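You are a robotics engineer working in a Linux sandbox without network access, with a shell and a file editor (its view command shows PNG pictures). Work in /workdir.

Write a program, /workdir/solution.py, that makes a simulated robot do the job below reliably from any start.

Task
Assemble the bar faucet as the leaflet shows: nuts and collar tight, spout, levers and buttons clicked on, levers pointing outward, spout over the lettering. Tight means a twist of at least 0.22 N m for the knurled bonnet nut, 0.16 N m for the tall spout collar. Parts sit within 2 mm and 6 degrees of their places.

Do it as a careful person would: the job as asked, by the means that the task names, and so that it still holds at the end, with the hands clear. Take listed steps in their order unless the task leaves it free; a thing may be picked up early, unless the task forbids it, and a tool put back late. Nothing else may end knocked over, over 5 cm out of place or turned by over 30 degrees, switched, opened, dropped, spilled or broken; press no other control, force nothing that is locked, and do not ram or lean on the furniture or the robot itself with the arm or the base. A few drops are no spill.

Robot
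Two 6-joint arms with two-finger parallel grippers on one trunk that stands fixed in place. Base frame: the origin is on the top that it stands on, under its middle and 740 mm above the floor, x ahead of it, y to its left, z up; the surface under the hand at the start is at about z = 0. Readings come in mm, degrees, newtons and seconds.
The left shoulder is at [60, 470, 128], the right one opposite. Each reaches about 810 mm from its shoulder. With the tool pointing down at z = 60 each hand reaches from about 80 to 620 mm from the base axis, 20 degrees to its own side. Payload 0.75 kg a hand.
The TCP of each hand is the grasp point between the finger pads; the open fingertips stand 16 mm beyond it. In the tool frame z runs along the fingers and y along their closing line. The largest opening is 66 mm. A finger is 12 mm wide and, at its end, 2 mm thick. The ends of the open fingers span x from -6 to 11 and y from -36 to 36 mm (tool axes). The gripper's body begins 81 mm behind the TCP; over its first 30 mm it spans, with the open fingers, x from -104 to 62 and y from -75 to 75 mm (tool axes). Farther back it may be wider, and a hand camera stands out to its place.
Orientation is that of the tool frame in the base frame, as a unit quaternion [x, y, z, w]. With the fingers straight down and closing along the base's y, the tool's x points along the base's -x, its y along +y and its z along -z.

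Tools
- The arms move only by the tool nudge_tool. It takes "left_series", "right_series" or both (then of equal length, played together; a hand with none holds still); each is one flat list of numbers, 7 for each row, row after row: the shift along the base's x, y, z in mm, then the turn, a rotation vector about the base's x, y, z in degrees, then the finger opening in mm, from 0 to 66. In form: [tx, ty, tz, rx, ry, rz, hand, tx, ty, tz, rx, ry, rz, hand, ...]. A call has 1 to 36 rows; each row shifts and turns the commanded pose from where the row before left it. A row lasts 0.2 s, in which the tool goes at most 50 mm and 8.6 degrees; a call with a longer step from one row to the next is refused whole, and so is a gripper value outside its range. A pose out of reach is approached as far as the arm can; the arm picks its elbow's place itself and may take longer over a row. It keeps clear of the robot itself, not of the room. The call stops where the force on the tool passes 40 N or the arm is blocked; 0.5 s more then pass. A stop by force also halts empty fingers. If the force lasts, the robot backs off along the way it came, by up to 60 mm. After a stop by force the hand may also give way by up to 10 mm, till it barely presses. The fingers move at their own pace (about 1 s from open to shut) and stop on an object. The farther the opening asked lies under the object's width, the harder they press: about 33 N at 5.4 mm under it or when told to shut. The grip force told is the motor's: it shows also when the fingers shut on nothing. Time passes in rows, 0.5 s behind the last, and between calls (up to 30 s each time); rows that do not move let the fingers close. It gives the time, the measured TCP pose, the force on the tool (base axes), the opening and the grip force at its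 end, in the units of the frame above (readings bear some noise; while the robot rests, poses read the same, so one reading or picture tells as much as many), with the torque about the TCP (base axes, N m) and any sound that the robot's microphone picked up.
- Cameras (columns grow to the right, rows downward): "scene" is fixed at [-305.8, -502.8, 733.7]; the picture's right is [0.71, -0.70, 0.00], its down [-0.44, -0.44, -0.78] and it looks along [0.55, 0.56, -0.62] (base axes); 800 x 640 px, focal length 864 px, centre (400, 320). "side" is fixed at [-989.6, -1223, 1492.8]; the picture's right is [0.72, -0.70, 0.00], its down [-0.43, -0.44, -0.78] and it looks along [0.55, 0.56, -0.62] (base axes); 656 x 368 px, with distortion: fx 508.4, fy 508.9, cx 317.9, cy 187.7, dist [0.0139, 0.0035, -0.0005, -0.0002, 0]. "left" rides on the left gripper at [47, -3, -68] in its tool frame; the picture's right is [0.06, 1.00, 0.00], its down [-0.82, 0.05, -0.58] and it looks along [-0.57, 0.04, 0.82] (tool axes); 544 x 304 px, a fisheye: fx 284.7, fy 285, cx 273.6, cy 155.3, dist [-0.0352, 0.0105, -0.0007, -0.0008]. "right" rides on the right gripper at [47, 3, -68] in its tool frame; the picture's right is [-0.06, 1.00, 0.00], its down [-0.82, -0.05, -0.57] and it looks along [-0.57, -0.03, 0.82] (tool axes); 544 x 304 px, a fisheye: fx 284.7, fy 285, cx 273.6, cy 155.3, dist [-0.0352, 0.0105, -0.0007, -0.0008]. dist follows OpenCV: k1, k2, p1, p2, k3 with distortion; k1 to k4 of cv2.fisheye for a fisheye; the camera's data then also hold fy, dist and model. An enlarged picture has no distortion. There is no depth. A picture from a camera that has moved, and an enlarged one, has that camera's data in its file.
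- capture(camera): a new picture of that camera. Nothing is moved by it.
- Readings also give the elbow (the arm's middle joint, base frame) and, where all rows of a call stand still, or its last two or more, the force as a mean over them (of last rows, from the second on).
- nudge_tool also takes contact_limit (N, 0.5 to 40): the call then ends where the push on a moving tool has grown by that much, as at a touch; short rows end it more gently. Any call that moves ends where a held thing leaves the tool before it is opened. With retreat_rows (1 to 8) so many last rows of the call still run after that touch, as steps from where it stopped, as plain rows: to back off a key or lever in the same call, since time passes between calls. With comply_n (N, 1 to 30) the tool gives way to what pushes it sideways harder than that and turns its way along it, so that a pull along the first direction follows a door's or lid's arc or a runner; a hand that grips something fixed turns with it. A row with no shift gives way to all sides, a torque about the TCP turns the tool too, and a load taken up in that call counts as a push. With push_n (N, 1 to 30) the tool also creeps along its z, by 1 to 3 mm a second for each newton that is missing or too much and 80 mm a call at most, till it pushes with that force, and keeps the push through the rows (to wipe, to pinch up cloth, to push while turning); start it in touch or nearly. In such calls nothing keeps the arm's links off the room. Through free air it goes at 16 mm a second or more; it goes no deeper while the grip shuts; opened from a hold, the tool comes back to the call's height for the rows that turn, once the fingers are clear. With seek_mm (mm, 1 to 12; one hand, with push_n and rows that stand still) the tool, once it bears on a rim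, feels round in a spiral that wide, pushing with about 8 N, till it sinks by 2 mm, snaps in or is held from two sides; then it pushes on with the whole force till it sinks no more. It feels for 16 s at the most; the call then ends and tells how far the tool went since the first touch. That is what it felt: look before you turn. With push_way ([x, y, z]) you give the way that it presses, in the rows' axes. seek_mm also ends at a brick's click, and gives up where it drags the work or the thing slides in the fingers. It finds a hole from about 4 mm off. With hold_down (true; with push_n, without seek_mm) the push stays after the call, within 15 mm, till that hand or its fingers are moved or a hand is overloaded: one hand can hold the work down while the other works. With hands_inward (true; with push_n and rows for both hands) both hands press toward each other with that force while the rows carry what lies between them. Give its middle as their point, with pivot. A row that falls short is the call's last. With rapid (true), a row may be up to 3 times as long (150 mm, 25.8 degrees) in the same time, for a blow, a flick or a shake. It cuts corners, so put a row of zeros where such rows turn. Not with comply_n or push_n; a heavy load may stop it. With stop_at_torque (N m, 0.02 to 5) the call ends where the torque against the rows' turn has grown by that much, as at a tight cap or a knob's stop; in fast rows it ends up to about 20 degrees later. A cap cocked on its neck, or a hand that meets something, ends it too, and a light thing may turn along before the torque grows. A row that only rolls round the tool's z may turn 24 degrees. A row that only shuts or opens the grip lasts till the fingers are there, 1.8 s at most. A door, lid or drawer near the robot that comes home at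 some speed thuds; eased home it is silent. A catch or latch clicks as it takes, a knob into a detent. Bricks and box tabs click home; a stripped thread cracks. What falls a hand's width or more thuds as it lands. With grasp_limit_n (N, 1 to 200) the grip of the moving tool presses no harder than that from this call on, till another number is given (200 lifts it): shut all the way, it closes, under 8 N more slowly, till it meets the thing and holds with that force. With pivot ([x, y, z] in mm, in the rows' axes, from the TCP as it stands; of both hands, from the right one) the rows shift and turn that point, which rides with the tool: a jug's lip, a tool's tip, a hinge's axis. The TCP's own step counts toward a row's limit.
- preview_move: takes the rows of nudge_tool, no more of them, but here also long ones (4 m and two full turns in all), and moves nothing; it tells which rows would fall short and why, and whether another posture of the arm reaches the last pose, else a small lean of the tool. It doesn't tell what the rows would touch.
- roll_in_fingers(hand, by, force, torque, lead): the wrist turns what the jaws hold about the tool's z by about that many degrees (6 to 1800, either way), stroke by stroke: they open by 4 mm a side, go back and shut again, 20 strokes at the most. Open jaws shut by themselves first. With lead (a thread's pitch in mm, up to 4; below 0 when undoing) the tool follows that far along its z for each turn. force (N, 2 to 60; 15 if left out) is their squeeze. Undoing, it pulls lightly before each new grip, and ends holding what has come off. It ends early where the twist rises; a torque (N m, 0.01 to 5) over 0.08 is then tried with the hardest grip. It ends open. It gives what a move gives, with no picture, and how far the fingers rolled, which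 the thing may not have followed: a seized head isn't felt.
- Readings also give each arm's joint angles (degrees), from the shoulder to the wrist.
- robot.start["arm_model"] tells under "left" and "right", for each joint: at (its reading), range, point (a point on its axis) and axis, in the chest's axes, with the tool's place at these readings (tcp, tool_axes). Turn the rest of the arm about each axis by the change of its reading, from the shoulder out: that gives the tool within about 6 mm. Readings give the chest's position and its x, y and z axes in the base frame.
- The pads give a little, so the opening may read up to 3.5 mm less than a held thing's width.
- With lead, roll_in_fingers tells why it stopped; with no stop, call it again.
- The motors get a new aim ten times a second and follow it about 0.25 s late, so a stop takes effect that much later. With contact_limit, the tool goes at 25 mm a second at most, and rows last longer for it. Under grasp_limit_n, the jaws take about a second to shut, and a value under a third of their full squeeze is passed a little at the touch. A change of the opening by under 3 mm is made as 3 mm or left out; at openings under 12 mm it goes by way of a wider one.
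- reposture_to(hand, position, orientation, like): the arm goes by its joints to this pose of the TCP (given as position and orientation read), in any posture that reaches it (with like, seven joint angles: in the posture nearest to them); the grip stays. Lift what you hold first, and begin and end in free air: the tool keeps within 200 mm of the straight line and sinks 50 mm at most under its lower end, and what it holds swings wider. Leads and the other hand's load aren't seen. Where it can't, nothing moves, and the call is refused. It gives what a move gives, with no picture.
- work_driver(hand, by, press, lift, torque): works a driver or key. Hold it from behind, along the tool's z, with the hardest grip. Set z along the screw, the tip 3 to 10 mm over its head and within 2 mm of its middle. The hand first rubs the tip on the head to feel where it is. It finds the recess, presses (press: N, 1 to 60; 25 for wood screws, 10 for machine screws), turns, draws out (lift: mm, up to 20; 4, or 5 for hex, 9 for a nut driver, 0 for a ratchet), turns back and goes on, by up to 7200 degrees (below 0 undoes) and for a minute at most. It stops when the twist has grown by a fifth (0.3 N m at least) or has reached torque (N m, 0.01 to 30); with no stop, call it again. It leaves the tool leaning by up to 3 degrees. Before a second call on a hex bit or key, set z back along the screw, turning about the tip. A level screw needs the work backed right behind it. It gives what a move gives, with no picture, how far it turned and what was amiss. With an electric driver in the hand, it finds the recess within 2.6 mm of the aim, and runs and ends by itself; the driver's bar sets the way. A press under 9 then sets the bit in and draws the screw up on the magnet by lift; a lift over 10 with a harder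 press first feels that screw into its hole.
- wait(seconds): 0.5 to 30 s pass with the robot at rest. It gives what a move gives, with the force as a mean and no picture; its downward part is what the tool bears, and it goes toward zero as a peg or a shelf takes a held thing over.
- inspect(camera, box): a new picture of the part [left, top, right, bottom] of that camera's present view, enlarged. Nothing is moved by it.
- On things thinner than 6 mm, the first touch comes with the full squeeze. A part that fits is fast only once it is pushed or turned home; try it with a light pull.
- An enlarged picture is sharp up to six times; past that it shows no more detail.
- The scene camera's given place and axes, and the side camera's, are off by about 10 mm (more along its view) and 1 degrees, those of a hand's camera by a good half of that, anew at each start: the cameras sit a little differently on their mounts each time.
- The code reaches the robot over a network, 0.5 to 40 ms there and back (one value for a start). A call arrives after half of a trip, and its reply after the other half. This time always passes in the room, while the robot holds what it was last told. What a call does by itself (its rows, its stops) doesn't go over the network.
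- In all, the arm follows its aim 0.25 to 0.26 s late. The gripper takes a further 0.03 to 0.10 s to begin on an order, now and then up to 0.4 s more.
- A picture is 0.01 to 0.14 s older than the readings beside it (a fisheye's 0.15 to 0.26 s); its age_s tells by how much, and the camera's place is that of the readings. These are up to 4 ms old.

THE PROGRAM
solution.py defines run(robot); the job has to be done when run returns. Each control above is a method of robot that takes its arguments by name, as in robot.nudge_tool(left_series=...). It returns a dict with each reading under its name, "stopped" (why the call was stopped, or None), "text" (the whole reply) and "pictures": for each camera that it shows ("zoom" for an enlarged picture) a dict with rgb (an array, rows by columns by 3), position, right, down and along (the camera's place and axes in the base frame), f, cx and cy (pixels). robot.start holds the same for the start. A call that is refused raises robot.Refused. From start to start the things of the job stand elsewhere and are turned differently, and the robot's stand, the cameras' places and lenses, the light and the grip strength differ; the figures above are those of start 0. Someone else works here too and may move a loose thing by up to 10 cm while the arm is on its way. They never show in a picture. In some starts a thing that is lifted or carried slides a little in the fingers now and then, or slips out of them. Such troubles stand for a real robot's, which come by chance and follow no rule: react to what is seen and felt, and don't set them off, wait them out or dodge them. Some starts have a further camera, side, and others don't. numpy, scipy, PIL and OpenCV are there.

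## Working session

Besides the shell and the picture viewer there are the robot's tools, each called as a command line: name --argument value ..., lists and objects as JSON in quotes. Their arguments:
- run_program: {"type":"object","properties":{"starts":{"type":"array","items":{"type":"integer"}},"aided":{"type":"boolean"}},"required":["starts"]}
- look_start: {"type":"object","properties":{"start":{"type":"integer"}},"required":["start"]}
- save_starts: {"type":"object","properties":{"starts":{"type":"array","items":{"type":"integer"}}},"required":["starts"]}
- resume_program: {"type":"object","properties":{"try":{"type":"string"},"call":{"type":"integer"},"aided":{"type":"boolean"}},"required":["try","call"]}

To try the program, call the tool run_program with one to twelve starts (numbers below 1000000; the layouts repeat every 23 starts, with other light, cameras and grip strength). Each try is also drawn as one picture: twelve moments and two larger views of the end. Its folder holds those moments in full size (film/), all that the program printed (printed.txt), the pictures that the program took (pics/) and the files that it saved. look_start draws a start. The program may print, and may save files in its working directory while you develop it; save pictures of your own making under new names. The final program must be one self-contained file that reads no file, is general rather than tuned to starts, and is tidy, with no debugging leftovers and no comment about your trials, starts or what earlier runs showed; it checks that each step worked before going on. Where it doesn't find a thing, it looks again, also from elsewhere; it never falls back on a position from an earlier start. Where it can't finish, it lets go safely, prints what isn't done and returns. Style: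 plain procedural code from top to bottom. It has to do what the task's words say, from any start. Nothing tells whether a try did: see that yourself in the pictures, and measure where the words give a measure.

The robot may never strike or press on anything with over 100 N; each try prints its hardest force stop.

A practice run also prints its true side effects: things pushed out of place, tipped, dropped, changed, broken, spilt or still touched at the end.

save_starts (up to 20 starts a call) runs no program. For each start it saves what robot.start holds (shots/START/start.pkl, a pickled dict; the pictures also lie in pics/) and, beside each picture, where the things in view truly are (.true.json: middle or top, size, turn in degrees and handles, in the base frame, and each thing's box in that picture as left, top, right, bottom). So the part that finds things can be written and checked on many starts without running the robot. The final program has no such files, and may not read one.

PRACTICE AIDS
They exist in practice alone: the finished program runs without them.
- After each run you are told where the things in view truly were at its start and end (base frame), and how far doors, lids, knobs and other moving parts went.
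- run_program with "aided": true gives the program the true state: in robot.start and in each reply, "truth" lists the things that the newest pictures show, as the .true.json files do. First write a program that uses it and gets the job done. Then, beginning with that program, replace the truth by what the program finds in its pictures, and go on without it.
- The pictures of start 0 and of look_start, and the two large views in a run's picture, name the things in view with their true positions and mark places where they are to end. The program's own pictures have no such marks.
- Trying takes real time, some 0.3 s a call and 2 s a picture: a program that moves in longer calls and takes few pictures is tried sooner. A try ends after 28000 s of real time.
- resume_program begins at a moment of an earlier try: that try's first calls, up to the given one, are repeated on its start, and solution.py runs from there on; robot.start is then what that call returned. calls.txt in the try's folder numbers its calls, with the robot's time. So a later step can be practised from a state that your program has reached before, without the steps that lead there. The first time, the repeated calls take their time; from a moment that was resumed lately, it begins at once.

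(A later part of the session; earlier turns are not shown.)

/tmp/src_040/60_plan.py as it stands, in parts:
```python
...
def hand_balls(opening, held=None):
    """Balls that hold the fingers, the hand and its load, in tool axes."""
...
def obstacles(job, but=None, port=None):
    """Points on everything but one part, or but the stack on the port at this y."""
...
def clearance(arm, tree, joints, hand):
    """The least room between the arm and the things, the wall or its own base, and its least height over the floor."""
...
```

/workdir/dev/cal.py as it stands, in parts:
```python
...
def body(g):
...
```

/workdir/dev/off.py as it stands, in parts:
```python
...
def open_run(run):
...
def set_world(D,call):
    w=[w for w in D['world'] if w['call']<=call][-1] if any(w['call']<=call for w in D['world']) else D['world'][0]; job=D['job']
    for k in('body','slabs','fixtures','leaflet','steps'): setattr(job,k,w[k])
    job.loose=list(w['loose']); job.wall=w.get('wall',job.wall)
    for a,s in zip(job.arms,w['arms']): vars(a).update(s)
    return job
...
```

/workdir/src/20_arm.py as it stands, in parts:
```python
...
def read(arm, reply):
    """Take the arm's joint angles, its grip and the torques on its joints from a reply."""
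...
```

```bash
cd /workdir; cat dev/harness.py; cat dev/sv.py; cat dev/off.py
```

```text
# ======== dev harness
import pickle, time as _time, os, traceback
LOG=Record(calls=0,views=0,pics=0,stack=[],t0=_time.time(),reply=None,out=open('log.txt','w'),rec=open('log.pkl','wb'),job=None,step='')
np.set_printoptions(precision=1,suppress=True,linewidth=200)
_plain=('left_','right_','time_s','chest','left joints','right joints','stops so')
def say(*a): print('#%d v%d'%(LOG.calls,LOG.views),' '*len(LOG.stack),*a,file=LOG.out,flush=True)
def _rec(kind,**d): pickle.dump((kind,d),LOG.rec); LOG.rec.flush()
def _tag(): return LOG.step+':'+'/'.join(LOG.stack[-2:])
def _spy(robot):
    def wrap(name):
        f=getattr(robot,name)
        def g(**k):
            r=f(**k); LOG.calls+=1
            if name in('capture','inspect'): LOG.pics+=1
            elif name!='preview_move':
                LOG.reply=r
                odd=[l for l in r['text'].split('\n') if l and not l.startswith(_plain+('hardest press',))]
                if odd: say('!!',' | '.join(odd).replace('; the commanded pose is now the measured one','')[:200])
                _rec('move',call=LOG.calls,tag=_tag(),args={a:b for a,b in k.items()},reply={a:b for a,b in r.items() if a not in('pictures','text')})
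            return r
        return g
    return Record(start=robot.start,Refused=robot.Refused,**{n:wrap(n) for n in('nudge_tool','capture','inspect','preview_move','roll_in_fingers','wait','reposture_to')})
_make_view=make_view
def make_view(arm,picture):
    v=_make_view(arm,picture); v.index=LOG.views; LOG.views+=1
    _rec('view',tag=_tag(),call=LOG.calls,n=LOG.pics,side=arm.side,width=arm.width,joints=arm.joints,offsets=arm.offsets,mount=arm.mount,shift=arm.shift,table=arm.table,body=arm.job.body,pic={k:x for k,x in picture.items() if k!='rgb'})
    return v
_fit=fit
def _mname(model): return next((k for k,m in MODELS.items() if m is model),'BARE' if model is BARE_BODY else None)
def fit(views,model,guess,cov,*a,**k):
    t=_time.process_time(); f=_fit(views,model,guess,cov,*a,**k)
    _rec('fit',tag=_tag(),views=[v.index for v in views],model=_mname(model) or model,guess=guess,cov=cov,found=f,cpu=_time.process_time()-t)
    if LOG.stack and LOG.stack[-1] not in('identify','find_spout','examine','calibrate'):
        say('fit',_mname(model) or 'asm',f and '%.2f n%d moved %s'%(f.score,f.count,twist_between(guess,f.pose)/np.repeat([1,DEGREE],3)))
    return f
def _pose(P): return '%s tilt %.0f yaw %.0f'%(P[:3,3],angle_between(P[:3,2],UP),np.degrees(np.arctan2(P[1,0],P[0,0])))
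def _brief(x):
    if isinstance(x,Record):
        if hasattr(x,'side'): return x.side
        if hasattr(x,'entry'): return '<%s %d>'%(x.kind,round(x.y/50))
        if hasattr(x,'kind'): return '(%s %s %s m%.1f)'%(x.colour or '',x.kind,_pose(x.pose),getattr(x,'merit',0))
        if hasattr(x,'opening'): return 'grip %s sl%d open %d'%(x.pose[:3,3],x.slant,x.opening)
        if hasattr(x,'grip'): return 'plan %s cost %.0f slant %.0f place %s'%(x.arm.side,getattr(x,'cost',-1),x.grip.slant,x.place is not None and _pose(x.place))
        return ''
    if isinstance(x,np.ndarray): return _pose(x) if x.shape==(4,4) else str(x) if x.size<7 else ''
    if isinstance(x,(list,tuple)): return '['+' '.join(_brief(y) for y in x[:6])+']'
    return '%.1f'%x if isinstance(x,float) else str(x)
def _world(job): return dict(wall=job.wall,body=job.body,loose=[Record(**vars(p)) for p in job.loose],slabs=job.slabs,fixtures=job.fixtures,leaflet=getattr(job,'leaflet',None),steps=job.steps,
    arms=[{k:v for k,v in vars(a).items() if k not in('job','lens')} for a in job.arms])
def _trace(name,after=None,enter=True):
    f=globals().get(name)
    if f is None: return
    def g(*a,**k):
        if name=='carry_out': LOG.step='%s%d'%(a[1].kind[:4],round(a[1].y/50))
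        if name in('set_up','carry_out'): LOG.job=a[0]
        if name in('carry_out','plan_for','recover','finish'): _rec('world',tag=_tag()+'>'+name,call=LOG.calls,**_world(a[0]))
        if enter: say(name,*map(_brief,a))
        LOG.stack.append(name); t=_time.process_time()
        try: r=f(*a,**k)
        finally: LOG.stack.pop()
        if after: say('->',name,after(r,*a),'cpu %.1f'%(_time.process_time()-t))
        return r
    globals()[name]=g
def _arm(arm): return 'w %.1f tq %s'%(arm.width,arm.torques)
for _n in 'set_up carry_out fetch lift put_on_anew turn_straight set_down put_on bring_over leave_on check screw_down click_on take_again recover regain_body finish put_away free_hand stand_over clear_way'.split(): _trace(_n)
_res=lambda r,*a:_brief(r)
_trace('calibrate',_res); _trace('find_spout',lambda r,job,*a:_brief(job.loose)+' boards '+' '.join(_pose(s.pose) for s in a[1]))
_trace('survey',lambda r,job:''.join('\n      '+_brief(p) for p in sorted(job.loose,key=lambda p:p.kind)))
_trace('scan',enter=False); _trace('identify',lambda r,job,view,place,*a:'at %s %s'%(place[:2],_brief(r)),False)
_trace('examine',_res); _trace('plan_for',_res,False); _trace('find',lambda r,*a:len(r),False)
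_trace('take_hold',lambda r,arm,*a:_arm(arm)); _trace('watch_spout',lambda r,arm:'%s %s z %s at %s'%(r,arm.held.in_hand[:3,3],arm.held.in_hand[:3,2]*10,_pose(held_at(arm))),False); _trace('sight_held',lambda r,arm:'%s %s z %s'%(r,arm.held.in_hand[:3,3],arm.held.in_hand[:3,2]*10),False)
_trace('sight_through_cover',lambda r,arm:_pose(arm.job.body),False); _trace('sight_part',enter=False); _trace('sight_body',lambda r,arm:_pose(arm.job.body),False)
_trace('bring_over',lambda r,arm,spot:_pose(held_at(arm)),False)
_trace('sink',lambda r,arm,*a:str(r)+' '+_pose(held_at(arm))+' '+_arm(arm),False)
_trace('stroke',lambda r,arm,spot:'%s turned %.0f'%(r,spot.turned),False); _trace('press_home',lambda r,arm:'%s tip %s'%(arm.job.clicked,apply(inverse(arm.job.body)@tool_pose(arm),FINGERTIP)),False)
_trace('check_part',_res,False); _trace('check_seal',_res,False)
_route=route
def route(arm,end):
    path=_route(arm,end); tree,hand=obstacles(arm.job),hand_balls(max(arm.width,arm.opening),arm.held)
    r=[min(clearance(arm,tree,j,hand)) for j in [arm.joints+arm.offsets]+path]
    if min(r)<min(r[0],r[-1],8)-3: say('tight route %.0f %.0f %.0f'%(r[0],min(r),r[-1]))
    return path
def succeeds(action,*arguments):
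    try: action(*arguments)
    except Exception as trouble:
        say('TROUBLE',traceback.format_exc() if not isinstance(trouble,RuntimeError) else '%s @ %s'%(trouble,'/'.join(f.name for f in traceback.extract_tb(trouble.__traceback__) if f.name not in('g','need','succeeds'))))
        print('#%d %s: %s'%(LOG.calls,LOG.step,repr(trouble) if not isinstance(trouble,RuntimeError) else trouble)); LOG.troubles=getattr(LOG,'troubles',0)+1
        if LOG.troubles>globals().get('MAX_TROUBLES',14): raise KeyboardInterrupt
        return False
    return True
_run=run
def run(robot):
    _rec('start',start=robot.start)
    try: (globals().get('experiment') or _run)(_spy(robot))
    except (Exception,KeyboardInterrupt): print(traceback.format_exc()[-300:])
    finally:
        if LOG.job: _rec('world',tag='end',call=LOG.calls,**_world(LOG.job))
        print('calls',LOG.calls,'pics',LOG.pics,'real %.0f'%(_time.time()-LOG.t0),'cpu %.0f'%_time.process_time())
# montage of a run's views: sv.py run "selection" [size] [x: no fits]; draws the best fit made on each
exec(open('dev/off.py').read())
D=open_run(sys.argv[1]); N=len(D['views']); sel=eval(sys.argv[2]); S=int(sys.argv[3]) if len(sys.argv)>3 else 300; ims=[]
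if isinstance(sel,str): sel=[i for i,e in enumerate(D['views']) if sel in e['tag']]
for i in sel:
    v=get_view(D,i%N); im=draw(v,None,None); t='%d #%d %s'%(i%N,D['views'][i]['call'],v.tag[:5]+v.tag[5:].split('/')[-1])
    fs=[f for f in D['fits'] if i%N==f['views'][-1] and f['found']]
    if fs:
        f=max(fs,key=lambda f:(f['found'].merit/100-.2)*f['found'].count**.5); t+=' %s %.2f'%(f.get('name','')[:4],f['found'].score)
        if len(sys.argv)<=4: draw(v,f['model'],f['found'].pose,im)
    ims.append(text(cv2.resize(im,(S,S*im.shape[0]//im.shape[1]),interpolation=cv2.INTER_AREA if S<im.shape[1] else cv2.INTER_CUBIC),t))
grid(ims,max(1,1500//S),'m0.png')
import pickle,glob,sys,time,os
sys.path.insert(0,'dev')
from plot import *
exec(''.join(open(f).read() for f in sorted(glob.glob('src/*.py'))))
np.set_printoptions(precision=2,suppress=True,linewidth=170)
def draw(v,model,frame,im=None,col=(0,255,0),sc=1,gamma=.75,all=False):
    if im is None: im=cv2.resize((255*(v.rgb[...,::-1]/255.)**gamma).astype(np.uint8),None,fx=sc,fy=sc,interpolation=cv2.INTER_CUBIC if sc>1 else cv2.INTER_AREA)
    if model is not None and frame is not None:
        px=project(v,visible_edges(v,model,frame)[:,:3]) if all else edges_in_picture(v,model,frame)[1]
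        for u in (px+.5)*sc-.5:
            if abs(u).max()<4000: cv2.circle(im,(int(u[0]*16),int(u[1]*16)),12,col,-1,cv2.LINE_AA,4)
    return im
def text(im,t,y=12): cv2.putText(im,t,(3,y),0,0.42,(0,255,255),1,cv2.LINE_AA); return im
def open_run(run):
    d=glob.glob('runs/%s'%run)[0]; D=dict(view=[],fit=[],move=[],world=[],start=[],dir=d); f=open(d+'/log.pkl','rb')
    while True:
        try: k,x=pickle.load(f); D[k].append(x)
        except Exception: break
    D['start']=D['start'][-1]['start']; D['views']=D['view']; D['fits']=D['fit']
    for f in D['fits']:
        if isinstance(f['model'],str): f['name']=f['model']; f['model']=MODELS.get(f['model'],BARE_BODY)
    D['files']=sorted((p for p in glob.glob(d+'/pics/*.png') if not os.path.basename(p).startswith('000')),key=lambda p:int(os.path.basename(p).split('_')[0]))
    job=D['job']=Record(robot=Record(start=D['start']),body=np.eye(4),snaps=0,surveys=1,wall=575.,tried_grips=[],lost_at=None,dropped_at=None); job.arms=[make_arm(job,s) for s in('left','right')]
    return D
def set_world(D,call):
    w=[w for w in D['world'] if w['call']<=call][-1] if any(w['call']<=call for w in D['world']) else D['world'][0]; job=D['job']
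    for k in('body','slabs','fixtures','leaflet','steps'): setattr(job,k,w[k])
    job.loose=list(w['loose']); job.wall=w.get('wall',job.wall)
    for a,s in zip(job.arms,w['arms']): vars(a).update(s)
    return job
def get_view(D,i):
    e=D['views'][i]; a=D['job'].arms[e['side']=='right']
    for k in('joints','width','offsets','mount','table'): setattr(a,k,e[k])
    d=e['shift']-a.shift; a.shift=a.shift+d; a.pivots=a.pivots+d; a.home=pose(d)@a.home
    rgb=cv2.imread(D['files'][e['n']-1])[...,::-1].copy() if e['n'] else D['start']['pictures'][e['side']]['rgb']
    v=make_view(a,{**e['pic'],'rgb':rgb}); v.tag=e['tag']; v.index=i; v.body=e['body']; return v
def true_things(start):
    import json
    seen={}
    for f in glob.glob('/workdir/shots/%d/pics/*.true.json'%(start%23)):
        for t in json.load(open(f))['things']: seen[t['name'],tuple(t['centre'])]=t
    return list(seen.values())
```

```bash
cd /workdir; ./lg 041_start101 900 1000 200 | head -80; grep -n "heard" runs/041_start101/log.txt | head; grep -n "heard" runs/041_start101/calls.txt | head
```

```text
#906 v324 -> plan_for plan left cost 14 slant 0 place False cpu 3.6
#906 v324 examine left (red button [199.5 0.4 4.7] tilt 0 yaw 30 m2.5)
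#909 v325 -> identify at [199.5 0.4] (red button [199.2 0.5 5.1] tilt 0 yaw -0 m1.8) cpu 1.5
#911 v327 -> examine (red button [199.2 0.5 5.1] tilt 0 yaw -0 m1.8) cpu 3.2
#911 v327 -> plan_for plan left cost 14 slant 0 place False cpu 2.8
#911 v327 take_hold left (red button [199.2 0.5 5.1] tilt 0 yaw -0 m1.8) grip [0.9 -3.2 15.5] sl0 open 36
#913 v328 fit button 0.68 n35 moved [-0.5 -0.1 -0.8 -0.5 -0. -0. ]
#918 v329 fit button 0.71 n35 moved [-0.1 -0.3 -0. -0.3 0. -0. ]
#921 v329 -> take_hold w 14.6 tq [0.1 -1.5 -0.3 -0.1 0.3 -0. ]
#923 v330 fit button 0.79 n20 moved [0.2 -0.4 -0.9 -0.6 -0. -0. ]
#923 v330 -> sight_held True [4.3 0. 16.7] z [0.1 0.1 -10. ]
#924 v330 INJECT ('button', 'bring_over') [289.4 47.1 155. ]
#926 v330 recover <button 1>
#926 v330 free_hand left
#927 v330 free_hand right
#927 v330 regain_body left
#930 v332 fit asm 0.48 n792 moved [-0.4 0.3 0.2 0.2 0. -0.1]
#930 v332 carry_out <button 1>
#937 v337 -> identify at [220. 44.] (red button [214.7 52. 4.6] tilt 1 yaw 0 m2.2) cpu 1.7
#938 v338 -> plan_for plan left cost 18 slant 0 place False cpu 4.0
#938 v338 examine left (red button [214.7 52. 4.6] tilt 1 yaw 0 m2.2)
#940 v339 -> identify at [214.7 52. ] (red button [215.1 52.1 4.8] tilt 1 yaw 0 m2.1) cpu 1.6
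#941 v340 -> examine (red button [215.1 52.1 4.8] tilt 1 yaw 0 m2.1) cpu 1.8
#941 v340 -> plan_for plan left cost 18 slant 0 place False cpu 2.6
#941 v340 take_hold left (red button [215.1 52.1 4.8] tilt 1 yaw 0 m2.1) grip [-3.2 -0.9 15.5] sl0 open 36
#944 v341 fit button 0.63 n35 moved [-1.6 0.1 -0.7 0.1 0.3 0. ]
#948 v342 fit button 0.55 n35 moved [0.1 0.2 -0. 0.3 -0.2 -0. ]
#951 v342 -> take_hold w 14.8 tq [-0.2 -1.6 1.2 0. -0.3 0. ]
#953 v343 fit button 0.75 n20 moved [0.2 -0. -0.2 -0.1 0.3 0. ]
#953 v343 -> sight_held True [3.8 0.1 15.8] z [0.1 0. -10. ]
#955 v344 fit asm 0.48 n334 moved [0.3 -0.8 -0.2 0. 0.1 0.1]
#955 v344 -> sight_body [317.9 15.9 71.9] tilt 0 yaw 1
#956 v345 fit button 0.76 n20 moved [-0.1 0.2 0.3 1.2 0.4 -0. ]
#956 v345 -> sight_held True [4. 0.1 15.5] z [-0.1 0. -10. ]
#959 v346 fit button 0.83 n20 moved [0. 0. 0. 0.3 -0.2 -0. ]
#959 v346 -> sight_held True [4. 0.1 15.5] z [-0.2 -0.1 -10. ]
#963 v346 -> bring_over [0.4 51. 47.8] tilt 1 yaw 105
#965 v346 -> sink True [0.8 50.7 43.4] tilt 0 yaw 105 w 14.8 tq [-0. -0.7 -1.4 0.1 0.3 -0. ]
#967 v346 check <button 1> left
#968 v347 fit asm 0.47 n561 moved [-0.4 0.4 -0.1 -0. -0. 0. ]
#968 v347 -> sight_body [317.5 16.3 71.8] tilt 0 yaw 1
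#969 v348 fit asm 0.68 n22 moved [0. -0.4 -1.3 0.5 0.1 -0. ]
#969 v348 -> check_part [0. 50.4 42.7] tilt 0 yaw 105
#969 v348 click_on <button 1>
#969 v348 stand_over <button 1> [3.5 0. 15. ] 51 0
#971 v349 fit asm 0.47 n440 moved [-0.1 0.2 -0.3 0.1 0. 0. ]
#971 v349 -> sight_body [317.4 16.5 71.4] tilt 0 yaw 1
#979 v349 !! stopped in row 4 (left hand): the force on the tool passed its limit at 40 N (the readings are from after the stop)
#980 v349 !! stopped in row 6 (left hand): the force on the tool passed its limit at 40 N (the readings are from after the stop)
#981 v349 -> press_home False tip [0.2 52.2 50.6]
#983 v349 check <button 1> left
#984 v350 fit asm 0.46 n753 moved [0. 0.1 0.7 -0.2 0. -0.1]
#984 v350 -> sight_body [317.4 16.6 72.1] tilt 0 yaw 1
#985 v351 fit asm 0.57 n22 moved [-0. -0.1 -1.5 0.3 0.1 -0. ]
#985 v351 -> check_part [-0. 50.7 42.5] tilt 0 yaw 105
#985 v351 click_on <button 1>
#985 v351 stand_over <button 1> [3.5 0. 15. ] 51 0
#987 v352 fit asm 0.45 n547 moved [-0. -0.3 -0.1 -0.1 -0.1 -0.1]
#987 v352 -> sight_body [317.4 16.4 72. ] tilt 0 yaw 0
#998 v352 -> press_home False tip [0. 52.4 53.2]
#1000 v352 check <button 1> left
581:#823 v297     !! heard: snap
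625:#874 v312     !! heard: snap
```

```bash
cd /workdir; python dev/sv.py 041_start101 "[328,329,330,331,332,333,334,335,336,337]" 300 x
```

```text
(no output)
```

View /workdir/m0.png

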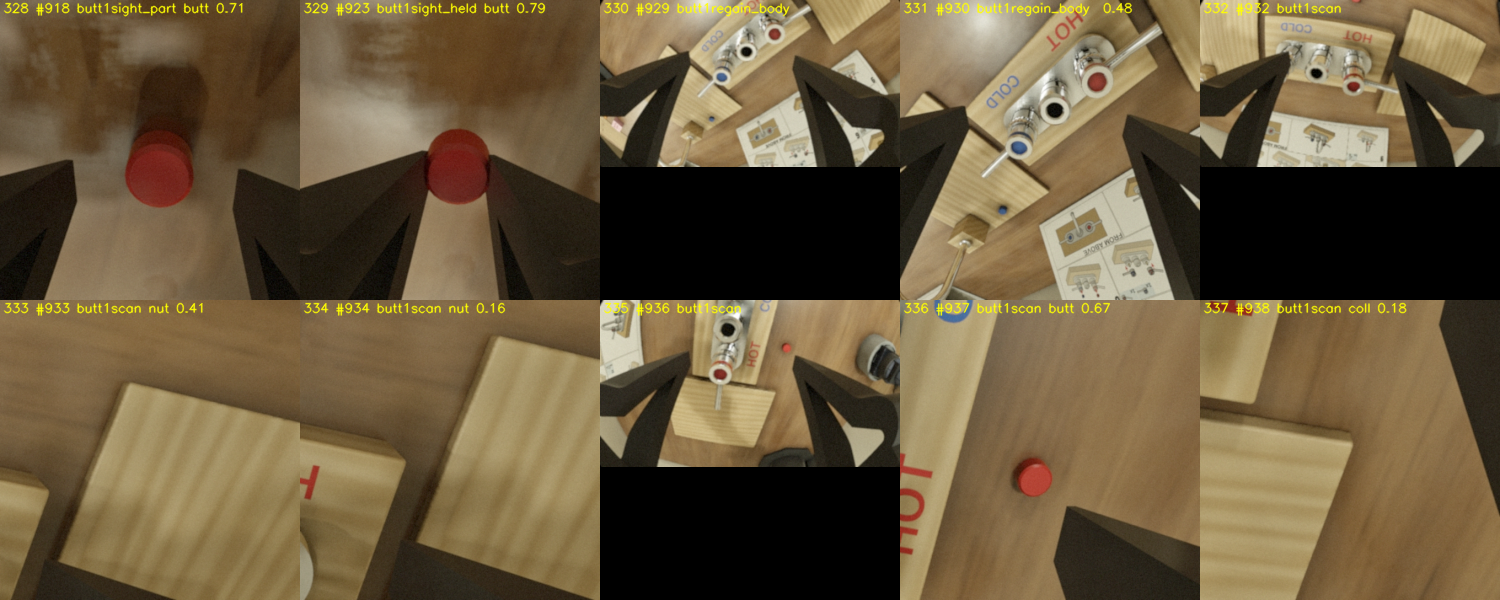

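```bash
cd /workdir; python dev/sv.py 041_start101 "[324,327,328,329,338,340,341,342,347,350]" 300 x; ls runs/041_start101/film | head -20; cat runs/041_start101/printed.txt | head -20
```

```text
00_0s.png
01_82s.png
02_142s.png
03_297s.png
04_579s.png
05_799s.png
06_1097s.png
07_1350s.png
08_1851s.png
09_2525s.png
10_2801s.png
11_3133s.png
#184 cove0: there is no room to mount the cover as it is held
inject ('nut', 'lift') [ 492. -268.   36.]
#438 nut1: the nut slipped out of the fingers (w 33.0)
inject ('button', 'bring_over') [289.  47. 155.]
#926 butt1: the button slipped out of the fingers (w 0.0)
#1066 butt1: the button does not come home
#1172 butt1: the button does not come home
#1278 butt1: the button does not come home
#1383 butt1: the button does not come home
#1486 butt1: the button does not come home
#1590 butt1: the button does not come home
#1694 butt1: the button does not come home
#1801 butt1: the button does not come home
#1905 butt1: the button does not come home
#2010 butt1: the button does not come home
#2114 butt1: the button does not come home
Not done: the red button at the hot port, the blue button at the cold port, the spout at the middle port.
calls 2121 pics 564 real 3649 cpu 306
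```

View /workdir/m0.png

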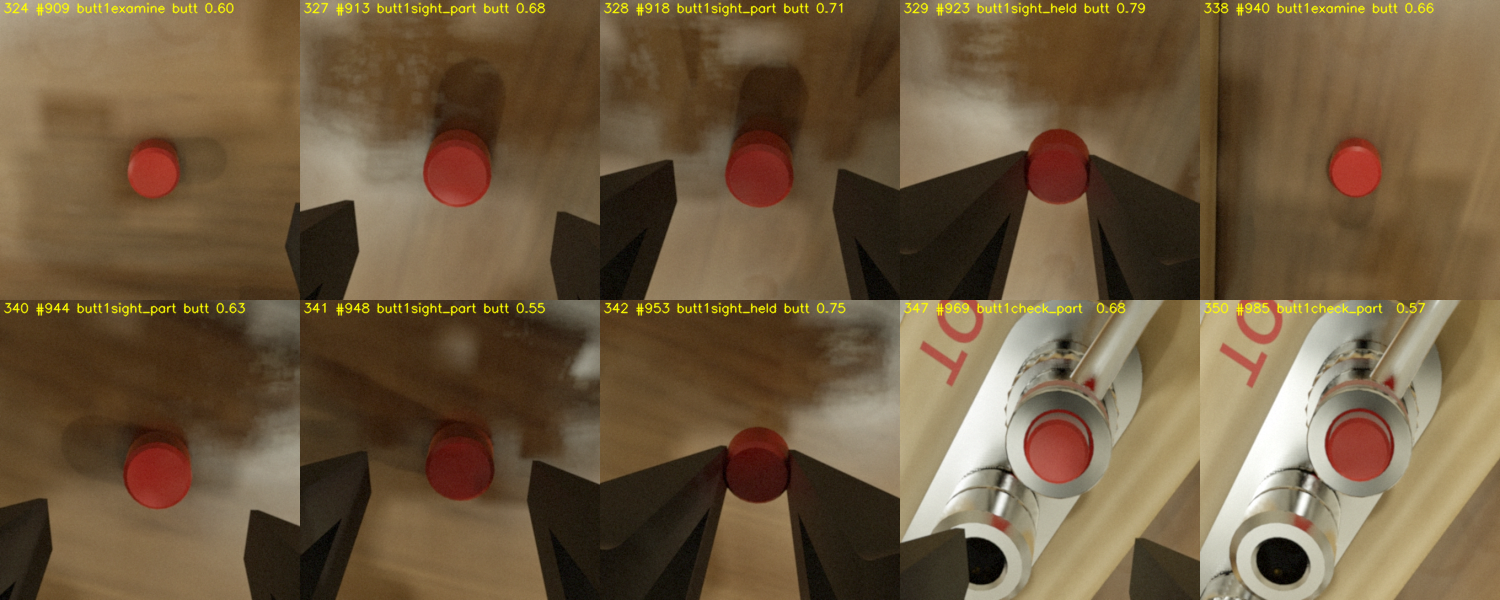

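```bash
cd /workdir; for s in 100 102 103 104 105 106 107 108 109 110 111; do echo "== $s"; grep -v "^Not\|^The" runs/041_start$s/printed.txt | uniq -c -f1 | cut -c1-150; done; ./lg 041_start101 160 215 200
```

```text
== 100
      1 inject ('cartridge', 'lift') [295. 246.  68.]
      1 #308 cart1: the cartridge slipped out of the fingers (w 6.5)
      1 inject ('lever', 'bring_over') [ 249. -233.  168.]
      1 #732 leve1: the lever slipped out of the fingers (w 0.0)
      1 inject ('spout', 'lift') [ 352. -369.  140.]
      1 #941 spou0: the spout slipped out of the fingers (w 0.0)
      1 calls 1037 pics 387 real 2153 cpu 264
== 102
      1 inject ('cover', 'bring_over') [257.  29. 131.]
      1 #181 cove0: the cover slipped out of the fingers (w 0.0)
      1 inject ('collar', 'lift') [ 169. -254.   50.]
      1 #687 coll0: the collar slipped out of the fingers (w 0.0)
      1 #693 coll0: the right arm was held up on its way
      1 inject ('spout', 'bring_over') [ 411. -327.  208.]
      1 #1153 spou0: the spout slipped out of the fingers (w 0.0)
      1 #1180 spou0: the spout is no longer there
      1 calls 1335 pics 527 real 2734 cpu 350
== 103
      1 inject ('seal', 'bring_over') [439. 339. 128.]
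      1 #219 seal1: the seal slipped out of the fingers (w 0.0)
      1 inject ('lever', 'lift') [ 315. -225.   45.]
      1 #771 leve1: the lever slipped out of the fingers (w 26.9)
      1 inject ('spout', 'bring_over') [ 418. -318.  208.]
      1 #1025 spou0: the spout slipped out of the fingers (w 0.0)
      1 calls 1180 pics 415 real 2576 cpu 335
== 104
      1 #310 cart1: the cartridge is no longer there
      1 inject ('cartridge', 'bring_over') [206. 203. 127.]
      1 #344 cart1: the cartridge slipped out of the fingers (w 0.0)
      1 inject ('button', 'lift') [ 431. -166.   48.]
      1 #1028 butt1: the button slipped out of the fingers (w 0.2)
      1 inject ('spout', 'lift') [ 413. -325.  138.]
      1 #1180 spou0: the spout slipped out of the fingers (w 13.7)
      1 calls 1396 pics 598 real 3090 cpu 503
== 105
      1 inject ('cover', 'bring_over') [260.   1. 132.]
      1 #180 cove0: the cover slipped out of the fingers (w 0.0)
     11 #334 cove0: no cover is to be seen
      1 calls 1562 pics 1067 real 3150 cpu 650
== 106
      1 inject ('seal', 'bring_over') [325. 205. 114.]
      1 #227 seal1: the seal slipped out of the fingers (w 0.0)
      1 #303 seal-1: the seal is no longer there
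      1 inject ('collar', 'lift') [ 180. -173.   37.]
      1 #618 coll0: the collar slipped out of the fingers (w 33.2)
      1 inject ('spout', 'bring_over') [ 313. -161.  207.]
      1 #997 spou0: the spout slipped out of the fingers (w 0.0)
      1 #1028 spou0: the spout is no longer there
      1 calls 1139 pics 436 real 2516 cpu 335
== 107
      1 #208 seal1: the seal is no longer there
      1 #221 seal1: the right arm was held up on its way
      1 inject ('cartridge', 'bring_over') [294. 168. 128.]
      1 #366 cart1: the cartridge slipped out of the fingers (w 0.0)
      1 #372 cart1: the cartridge is no longer there
      1 inject ('lever', 'lift') [ 259. -274.   53.]
      1 #757 leve1: the lever slipped out of the fingers (w 0.0)
      1 inject ('spout', 'bring_over') [ 348. -300.  212.]
      1 #979 spou0: the spout slipped out of the fingers (w 0.0)
     10 #1030 spou0: the spout is no longer there
      1 calls 2049 pics 1120 real 4860 cpu 1336
== 108
      1 #296 cart1: the cartridge is no longer there
      1 inject ('nut', 'bring_over') [339. -93. 146.]
      1 #392 nut1: the nut slipped out of the fingers (w 0.0)
      1 inject ('button', 'lift') [ 381. -206.   35.]
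      1 #866 butt1: the button slipped out of the fingers (w 0.0)
      1 inject ('spout', 'lift') [ 368. -366.  137.]
      1 #986 spou0: the spout slipped out of the fingers (w 13.5)
      1 calls 1192 pics 480 real 2829 cpu 410
== 109
      1 inject ('cover', 'lift') [375. 307.  58.]
      1 #186 cove0: the cover slipped out of the fingers (w 0.0)
      1 inject ('collar', 'bring_over') [305.  12. 165.]
      1 #723 coll0: the collar slipped out of the fingers (w 0.0)
      1 #733 coll0: the collar is not on its spot
      1 #762 coll0: the collar slipped out of the fingers
      1 inject ('spout', 'bring_over') [ 390. -289.  211.]
      1 #1094 spou0: the spout slipped out of the fingers (w 0.0)
      5 #1146 spou0: the spout is no longer there
      1 calls 1745 pics 846 real 3949 cpu 919
== 110
      1 #181 cove0: there is no room to mount the cover as it is held
      1 inject ('seal', 'lift') [398. 304.  48.]
      1 #251 seal1: the seal slipped out of the fingers (w 0.0)
      1 #323 seal-1: the seal is no longer there
      1 inject ('lever', 'bring_over') [ 311. -117.  168.]
      1 #751 leve1: the lever slipped out of the fingers (w 0.0)
      1 inject ('spout', 'bring_over') [ 360. -216.  214.]
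      1 #1032 spou0: the spout slipped out of the fingers (w 0.0)
      1 #1057 spou0: the spout is no longer there
      3 #1074 spou0: the right arm was held up on its way
      1 #1087 spou0: the spout is no longer there
      1 #1103 spou0: the right arm was held up on its way
      1 #1109 spou0: the spout is no longer there
      1 #1120 spou0: the right arm was held up on its way
      1 #1126 spou0: the spout is no longer there
      1 #1136 spou0: the right arm was held up on its way
      2 #1148 spou0: the spout is no longer there
      1 #1201 spou0: the right arm was held up on its way
      1 calls 1207 pics 487 real 2705 cpu 369
== 111
      1 inject ('cartridge', 'lift') [336. 311.  68.]
      1 #299 cart1: the cartridge slipped out of the fingers (w 6.7)
      1 #433 nut1: the nut is no longer there
      1 inject ('button', 'bring_over') [203.  14. 130.]
      1 #925 butt1: the button slipped out of the fingers (w 0.0)
      1 #932 butt1: the button is no longer there
      1 inject ('spout', 'bring_over') [ 423. -325.  210.]
      1 #1179 spou0: the spout slipped out of the fingers (w 0.0)
      1 calls 1266 pics 507 real 2738 cpu 374
#165 v110 -> survey 
 (red button [430.1 -159.1 14.4] tilt 0 yaw 0 m2.2)
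 (blue button [430.6 -218.8 14.6] tilt 0 yaw 0 m2.6)
 ( cartridge [163.1 278.1 23.8] tilt 0 yaw -0 m2.1)
 ( cartridge [317.6 310.8 33.1] tilt 0 yaw 0 m2.4)
 ( collar [292.4 -387.7 19.8] tilt 90 yaw 154 m3.0)
 ( cover [441.9 97.8 13.9] tilt 4 yaw 176 m4.2)
 (blue lever [428.9 -26.4 14.6] tilt 1 yaw -37 m3.7)
 (red lever [310.2 -222.9 24.5] tilt 0 yaw 90 m4.4)
 ( nut [493.1 -268.7 16.6] tilt 0 yaw -0 m4.4)
 ( nut [385.2 -368.2 17.3] tilt 0 yaw 0 m4.4)
 ( seal [84.7 93.9 4.4] tilt 0 yaw -0 m3.2)
 ( seal [225.9 87. 4.5] tilt 0 yaw -0 m2.8)
 ( seal [497.1 268.2 3.8] tilt 0 yaw 0 m2.2)
 ( spout [421.4 -302.6 53.5] tilt 3 yaw 0 minf) cpu 62.7
#165 v110 carry_out <cover 0>
#165 v110 -> plan_for plan left cost 22 slant 0 place False cpu 1.1
#165 v110 examine left ( cover [441.9 97.8 13.9] tilt 4 yaw 176 m4.2)
#167 v111 -> identify at [441.9 97.8] ( cover [440.5 97.2 15.1] tilt 5 yaw 176 m4.5)
#171 v114 fit cover 0.60 n207 moved [0.6 -1.1 -1. -1.2 -0.9 -0.1]
#171 v114 -> examine ( cover [441.1 96.6 13.7] tilt 4 yaw 176 m4.5) cpu 2.6
#171 v114 -> plan_for plan left cost 22 slant 0 place False
#171 v114 take_hold left ( cover [441.1 96.6 13.7] tilt 4 yaw 176 m4.5) grip [0. 3.3 11. ] sl0 open 66
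#173 v115 fit cover 0.62 n131 moved [-0.3 0.1 0.3 0.6 0.1 0.2]
#176 v116 fit cover 0.62 n126 moved [-0.9 1.3 -2.6 0.5 0.3 -0. ]
#182 v116 -> take_hold w 49.3 tq [0.5 -1. 1.2 -0.1 0.3 0. ]
#184 v117 fit cover 0.57 n118 moved [0.1 -1.5 2.2 -0.3 -0.7 0.2]
#184 v117 -> sight_held True [2.4 0.1 7.1] z [0. -0.1 -10. ]
#184 v117 recover <cover 0>
#184 v117 free_hand left
#185 v117 free_hand right
#185 v117 regain_body right
#189 v119 fit asm 0.71 n385 moved [-0.2 0.2 0.2 -0.1 -0. -0. ]
#189 v119 put_away left
#191 v120 fit cover 0.61 n118 moved [0.1 0. -0.2 -0.3 0.1 0.1]
#191 v120 -> sight_held True [2.3 0.1 7.3] z [0. -0.1 -10. ]
#191 v120 set_down left [439.9 97.9 11.3] tilt 5 yaw 176
#193 v121 fit cover 0.59 n118 moved [0.1 0. 0.1 -0.2 -0.1 -0.1]
#193 v121 -> sight_held True [2.4 0.2 7.2] z [0.1 -0.1 -10. ]
#207 v121 carry_out <cover 0>
#207 v121 -> plan_for plan left cost 26 slant 0 place False cpu 1.1
#207 v121 examine left ( cover [440.5 97.3 11.3] tilt 5 yaw 176 m4.5)
#209 v122 -> identify at [440.5 97.3] ( cover [439.4 98.5 15.6] tilt 5 yaw 176 m4.4)
#213 v125 fit cover 0.61 n201 moved [0.2 -1.2 -1.3 -1.3 -0.7 -0.3]
#213 v125 -> examine ( cover [439.8 97.7 13.8] tilt 3 yaw 176 m4.4) cpu 2.3
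#213 v125 -> plan_for plan left cost 27 slant 0 place False
#213 v125 take_hold left ( cover [439.8 97.7 13.8] tilt 3 yaw 176 m4.4) grip [-0. -3.3 11. ] sl0 open 66
#215 v126 fit cover 0.63 n122 moved [0.3 -0.1 0. -0. 0.9 0.2]
```

```bash
cd /workdir; ./lg 041_start107 195 235 220
```

```text
#197 v119 -> sink True [0.1 -0.8 -27.8] tilt 1 yaw 0 w 49.1 tq [-1.2 -2.4 -1.8 0. -0. -0. ]
#199 v119 check <cover 0> left
#201 v120 fit asm 0.63 n487 moved [0.2 -0.8 -0.3 0.1 0.1 -0.1]
#201 v120 -> sight_body [297. -34.4 72.1] tilt 0 yaw 2
#202 v121 fit asm 0.72 n153 moved [-0.5 -0.3 0.6 0.3 -0.3 0.1]
#202 v121 -> check_part [-0.5 -0.3 -27.4] tilt 0 yaw 0
#202 v121 carry_out <seal 1>
#202 v121 -> plan_for plan left cost 20 slant 0 place False cpu 3.3
#202 v121 examine left ( seal [428.4 62.5 4.7] tilt 0 yaw 0 m3.2)
#204 v122 -> identify at [428.4 62.5] ( seal [427.1 63.2 5.9] tilt 0 yaw 0 m2.9) cpu 1.0
#206 v124 -> examine ( seal [427.1 63.2 5.9] tilt 0 yaw 0 m2.9) cpu 2.4
#206 v124 -> plan_for plan left cost 19 slant 0 place False cpu 2.5
#206 v124 take_hold left ( seal [427.1 63.2 5.9] tilt 0 yaw 0 m2.9) grip [-2.3 -2.3 15.3] sl0 open 38
#208 v125 fit seal 0.11 n74 moved [-6.9 -0.5 0.3 0.2 0.4 -0. ]
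#208 v125 TROUBLE the seal is no longer there @ carry_out/fetch/take_hold/sight_part/lose
#208 v125 recover <seal 1>
#208 v125 free_hand left
#209 v125 free_hand right
#209 v125 regain_body left
#212 v127 fit asm 0.65 n557 moved [-0.3 0.7 -0.3 -0.1 -0. -0.1]
#212 v127 carry_out <seal 1>
#215 v129 -> identify at [400. 8.] ( seal [404.4 1.4 4.3] tilt 0 yaw -0 m3.2)
#216 v130 -> plan_for plan right cost 35 slant 15 place False cpu 3.6
#216 v130 examine right ( seal [404.4 1.4 4.3] tilt 0 yaw -0 m3.2)
#219 v131 -> identify at [404.4 1.4] ( seal [404. 1.2 4.7] tilt 0 yaw 0 m1.9) cpu 1.1
#220 v132 -> examine ( seal [404. 1.2 4.7] tilt 0 yaw 0 m1.9) cpu 1.4
#220 v132 -> plan_for plan right cost 34 slant 15 place False cpu 2.7
#220 v132 take_hold right ( seal [404. 1.2 4.7] tilt 0 yaw 0 m1.9) grip [-0. 0.1 15.7] sl15 open 38
#221 v132 !! stopped in row 3 (right hand): the force on the tool passed its limit at 40 N (the readings are from after the stop)
#221 v132 TROUBLE the right arm was held up on its way @ carry_out/fetch/take_hold/travel
#221 v132 recover <seal 1>
#221 v132 free_hand left
#221 v132 free_hand right
#223 v132 !! stopped in row 3 (right hand): the force on the tool passed its limit at 40 N (the readings are from after the stop)
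#223 v132 regain_body right
#226 v134 fit asm 0.63 n547 moved [0.2 -0.3 0.1 -0.1 0.2 -0.1]
#226 v134 carry_out <seal 1>
#226 v134 -> plan_for plan left cost -1 slant 30 place [170. 45. 4.5] tilt 0 yaw 30 cpu 1.9
#226 v134 examine left ( seal [-1.3 87.3 4.2] tilt 0 yaw -0 m3.5)
#227 v134 tight route 18 1 25
#229 v135 -> identify at [-1.3 87.3] ( seal [-1.2 88.1 4.4] tilt 0 yaw 0 m3.2) cpu 1.0
#233 v139 -> examine ( seal [-1.2 88.1 4.4] tilt 0 yaw 0 m3.2) cpu 4.1
#233 v139 -> plan_for plan left cost -1 slant 30 place [170. 45. 4.5] tilt 0 yaw 30
#233 v139 take_hold left ( seal [-1.2 88.1 4.4] tilt 0 yaw 0 m3.2) grip [-1.6 2.7 15.4] sl30 open 38
#235 v140 fit seal 0.75 n76 moved [-0.7 0.1 0.1 -0. -0.1 -0. ]
```

```bash
cd /workdir; cat > /tmp/a.py <<'E'
exec(open('dev/off.py').read())
D=open_run('041_start107')
job=set_world(D,220)
print('leaflet',job.leaflet[:3,3],np.degrees(np.arctan2(job.leaflet[1,0],job.leaflet[0,0])),'body',job.body[:3,3])
for m in D['move']:
    if 216<=m['call']<=224:
        r=m['reply']; a=job.arms[1]; read(a,r)
        print(m['call'],m['tag'],r['stopped'],np.round(r['right_position']),np.round(r['right_joint angles']),r['right_ft_force'],'L',np.round(r['left_position']))
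        for k,v in m['args'].items():
            if k.endswith('series'): print(k,np.round(np.reshape(v,(-1,7)),1)[:8])
        tree,hand=obstacles(job),hand_balls(66)
        print('   clear',clearance(a,tree,a.joints+a.offsets,hand))
E
python /tmp/a.py; python dev/sv.py 041_start107 "[128,129,130,131,132,133]" 500 x
```

```text
leaflet [462. -52.   0.] 0.0 body [296.77 -33.68  71.78]
217 seal1:fetch/examine None [ 263. -259.  260.] [ 47. -13.   0.  98.  -1.  94.  44.] [-0.6, -0.5, -0.4] L [261. 259. 269.]
left_series [[ -5.3   6.3  17.5  -1.4  -1.2   0.7  66. ]
 [ -8.3  10.5   2.8  -0.    0.    1.1  66. ]
 [-13.2  16.5   4.4  -0.1   0.    1.7  66. ]
 [-16.9  21.3   5.6  -0.1   0.1   2.2  66. ]
 [-19.3  24.3   6.4  -0.1   0.1   2.5  66. ]
 [-20.2  25.3   6.6  -0.1   0.1   2.6  66. ]
 [-19.4  24.3   6.4  -0.1   0.1   2.5  66. ]
 [-17.8  22.2   5.5   0.2   0.3   2.2  66. ]]
   clear (50, np.float64(235.07298905701694))
218 seal1:fetch/examine None [391.  -3.  87.] [55. 52.  0. 33. -1. 94. 52.] [-19.0, -28.0, -6.4] L [261. 260. 268.]
right_series [[  3.8   5.9  -6.   -0.3   0.2   0.   66. ]
 [  5.4  11.1  -7.    0.   -0.    0.   66. ]
 [  8.7  17.8 -11.3   0.   -0.    0.1  66. ]
 [ 11.4  23.4 -14.8   0.   -0.    0.1  66. ]
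 [ 13.5  27.6 -17.6   0.   -0.    0.1  66. ]
 [ 14.8  30.2 -19.3   0.   -0.    0.   66. ]
 [ 15.2  31.1 -19.8   0.   -0.    0.   66. ]
 [ 14.   29.2 -19.3  -0.3   0.2  -0.   66. ]]
   clear (np.float64(31.79759713605724), np.float64(69.81288022569248))
221 seal1:fetch/take_hold stopped in row 3 (right hand): the force on the tool passed its limit at 40 N (the readings are from after the stop); the commanded pose is now the measured one [390.  -2. 104.] [55. 50.  0. 35. -2. 93. 53.] [-20.1, -28.6, -7.4] L [260. 260. 268.]
right_series [[ -0.4  -0.6  41.1   4.   -2.8   0.1  38. ]
 [ -0.6  -0.8  22.5   2.5  -1.7   0.   38. ]
 [  3.1  -0.5 -18.5  -1.6   1.    0.6  38. ]
 [  0.2   0.1  -0.   -0.    0.    1.8  38. ]
 [  0.4   0.1  -0.   -0.    0.    3.   38. ]
 [  0.5   0.1  -0.   -0.   -0.    4.1  38. ]
 [  0.7   0.2  -0.    0.   -0.    5.1  38. ]
 [  0.8   0.2  -0.1   0.1  -0.1   6.   38. ]]
   clear (np.float64(43.69321536814827), np.float64(86.76693261905129))
222 seal1:recover/free_hand None [390.  -2. 104.] [55. 50.  0. 35. -2. 94. 53.] [-19.0, -27.5, -6.8] L [260. 260. 268.]
right_series [[ 0.  0.  0.  0.  0.  0. 66.]
 [ 0.  0.  0.  0.  0.  0. 66.]]
   clear (np.float64(43.73454115289783), np.float64(87.0646900637218))
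223 seal1:recover/free_hand stopped in row 3 (right hand): the force on the tool passed its limit at 40 N (the readings are from after the stop); the commanded pose is now the measured one [389.  -4. 114.] [55. 48.  0. 37. -2. 93. 53.] [-20.1, -28.2, -7.2] L [260. 260. 268.]
right_series [[-0.6 -0.9 23.3  1.8 -1.2  0.  66. ]
 [-0.3 -0.4 10.1  0.9 -0.6  0.  66. ]
 [-0.4 -0.5 13.8  1.2 -0.9  0.  66. ]
 [-0.4 -0.5 13.8  1.2 -0.9  0.  66. ]
 [ 0.6  0.9 13.9  1.4 -1.   0.  66. ]
 [-0.1 -0.2  3.7  0.3 -0.2  0.  66. ]
 [ 0.   0.   0.   0.   0.   0.  66. ]
 [ 0.   0.   0.   0.   0.   0.  66. ]]
   clear (np.float64(49.84296589681689), np.float64(95.9310504579606))
224 seal1:recover/regain_body None [248.  -6. 262.] [ 68.  37.   0.  28.  -1. 115. 100.] [-10.6, -27.0, -14.9] L [260. 260. 268.]
right_series [[ -6.1  -2.7  24.3   1.2  -0.7  -1.3  66. ]
 [-12.5  -0.5  12.4   0.1   0.3  -3.   66. ]
 [-19.2  -0.8  19.    0.2   0.5  -4.6  66. ]
 [-23.5  -0.9  23.3   0.2   0.6  -5.6  66. ]
 [-24.3   0.2  28.3   0.8   0.4  -6.   66. ]
 [-23.5  -1.1  23.3   0.2   0.7  -5.6  66. ]
 [-17.2   3.6  -0.5  -2.    1.3  -4.6  66. ]
 [-12.5  -0.2  12.6  -0.    0.2  -3.   66. ]]
   clear (50, np.float64(210.2944870169631))
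```

View /workdir/m0.png

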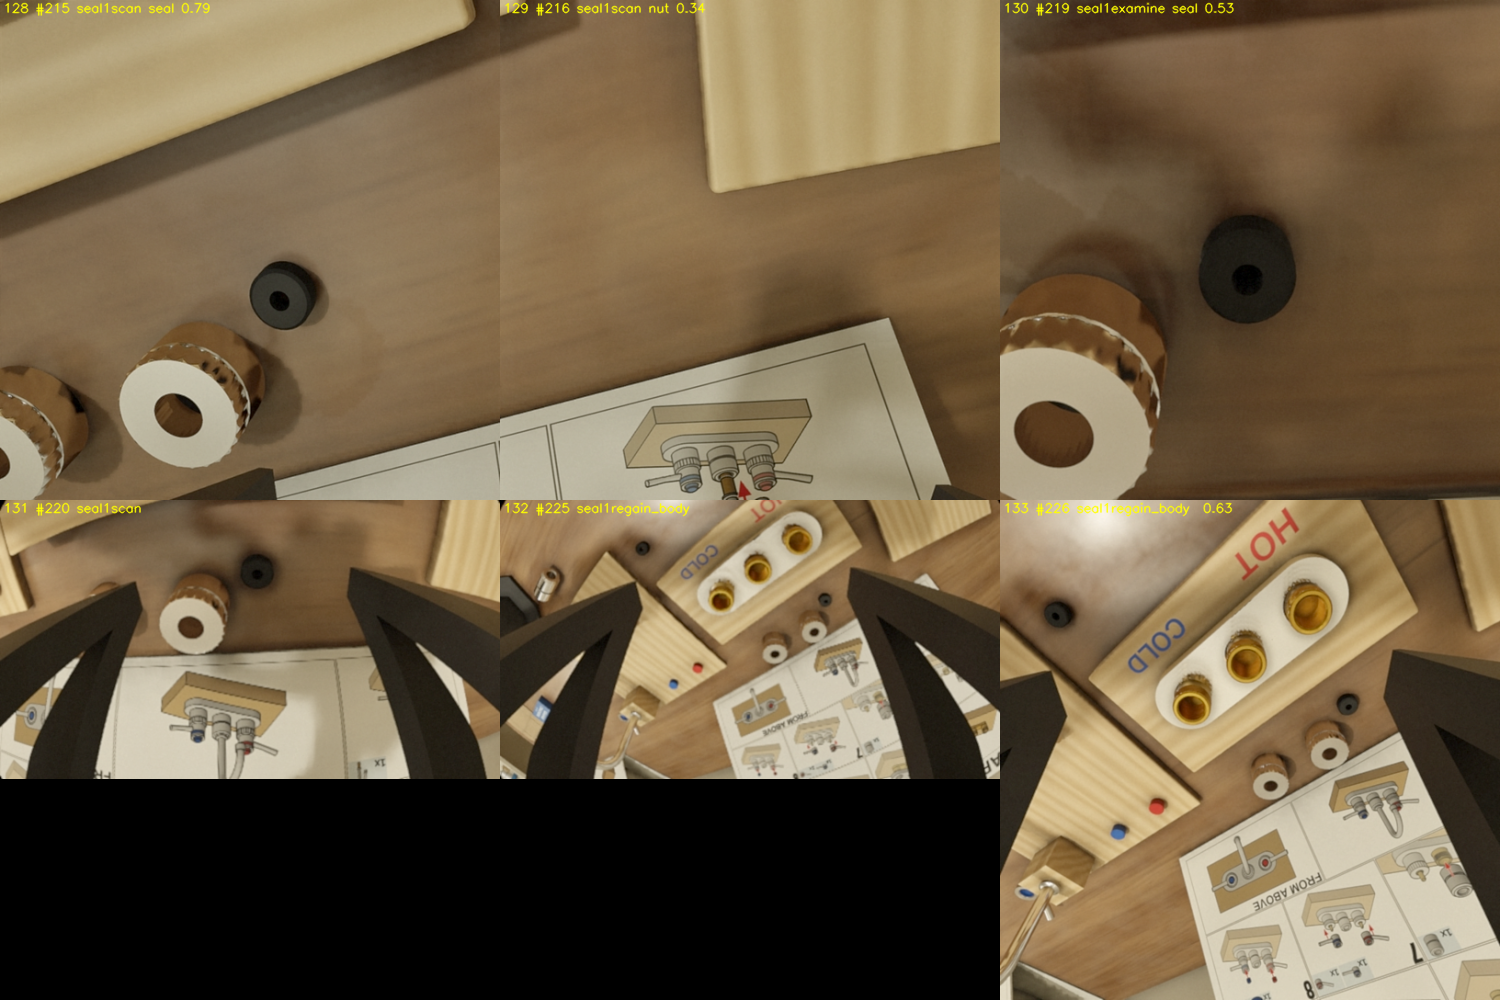

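```bash
cd /workdir; ./lg 041_start105 176 230 200 | head -40; python dev/sv.py 041_start105 "list(range(112,127))" 300
```

```text
#177 v112 fit cover 0.70 n120 moved [0.2 0. -0.2 0.2 0.1 0. ]
#177 v112 -> sight_held True [3.9 -0.1 10.6] z [-0. -0. -10.]
#178 v112 INJECT ('cover', 'bring_over') [260.1 1.2 132.2]
#180 v112 recover <cover 0>
#180 v112 free_hand left
#181 v112 free_hand right
#181 v112 regain_body left
#184 v114 fit asm 0.68 n388 moved [-0.3 0.5 -0.2 0.1 -0.1 -0. ]
#184 v114 carry_out <cover 0>
#211 v134 survey 
```

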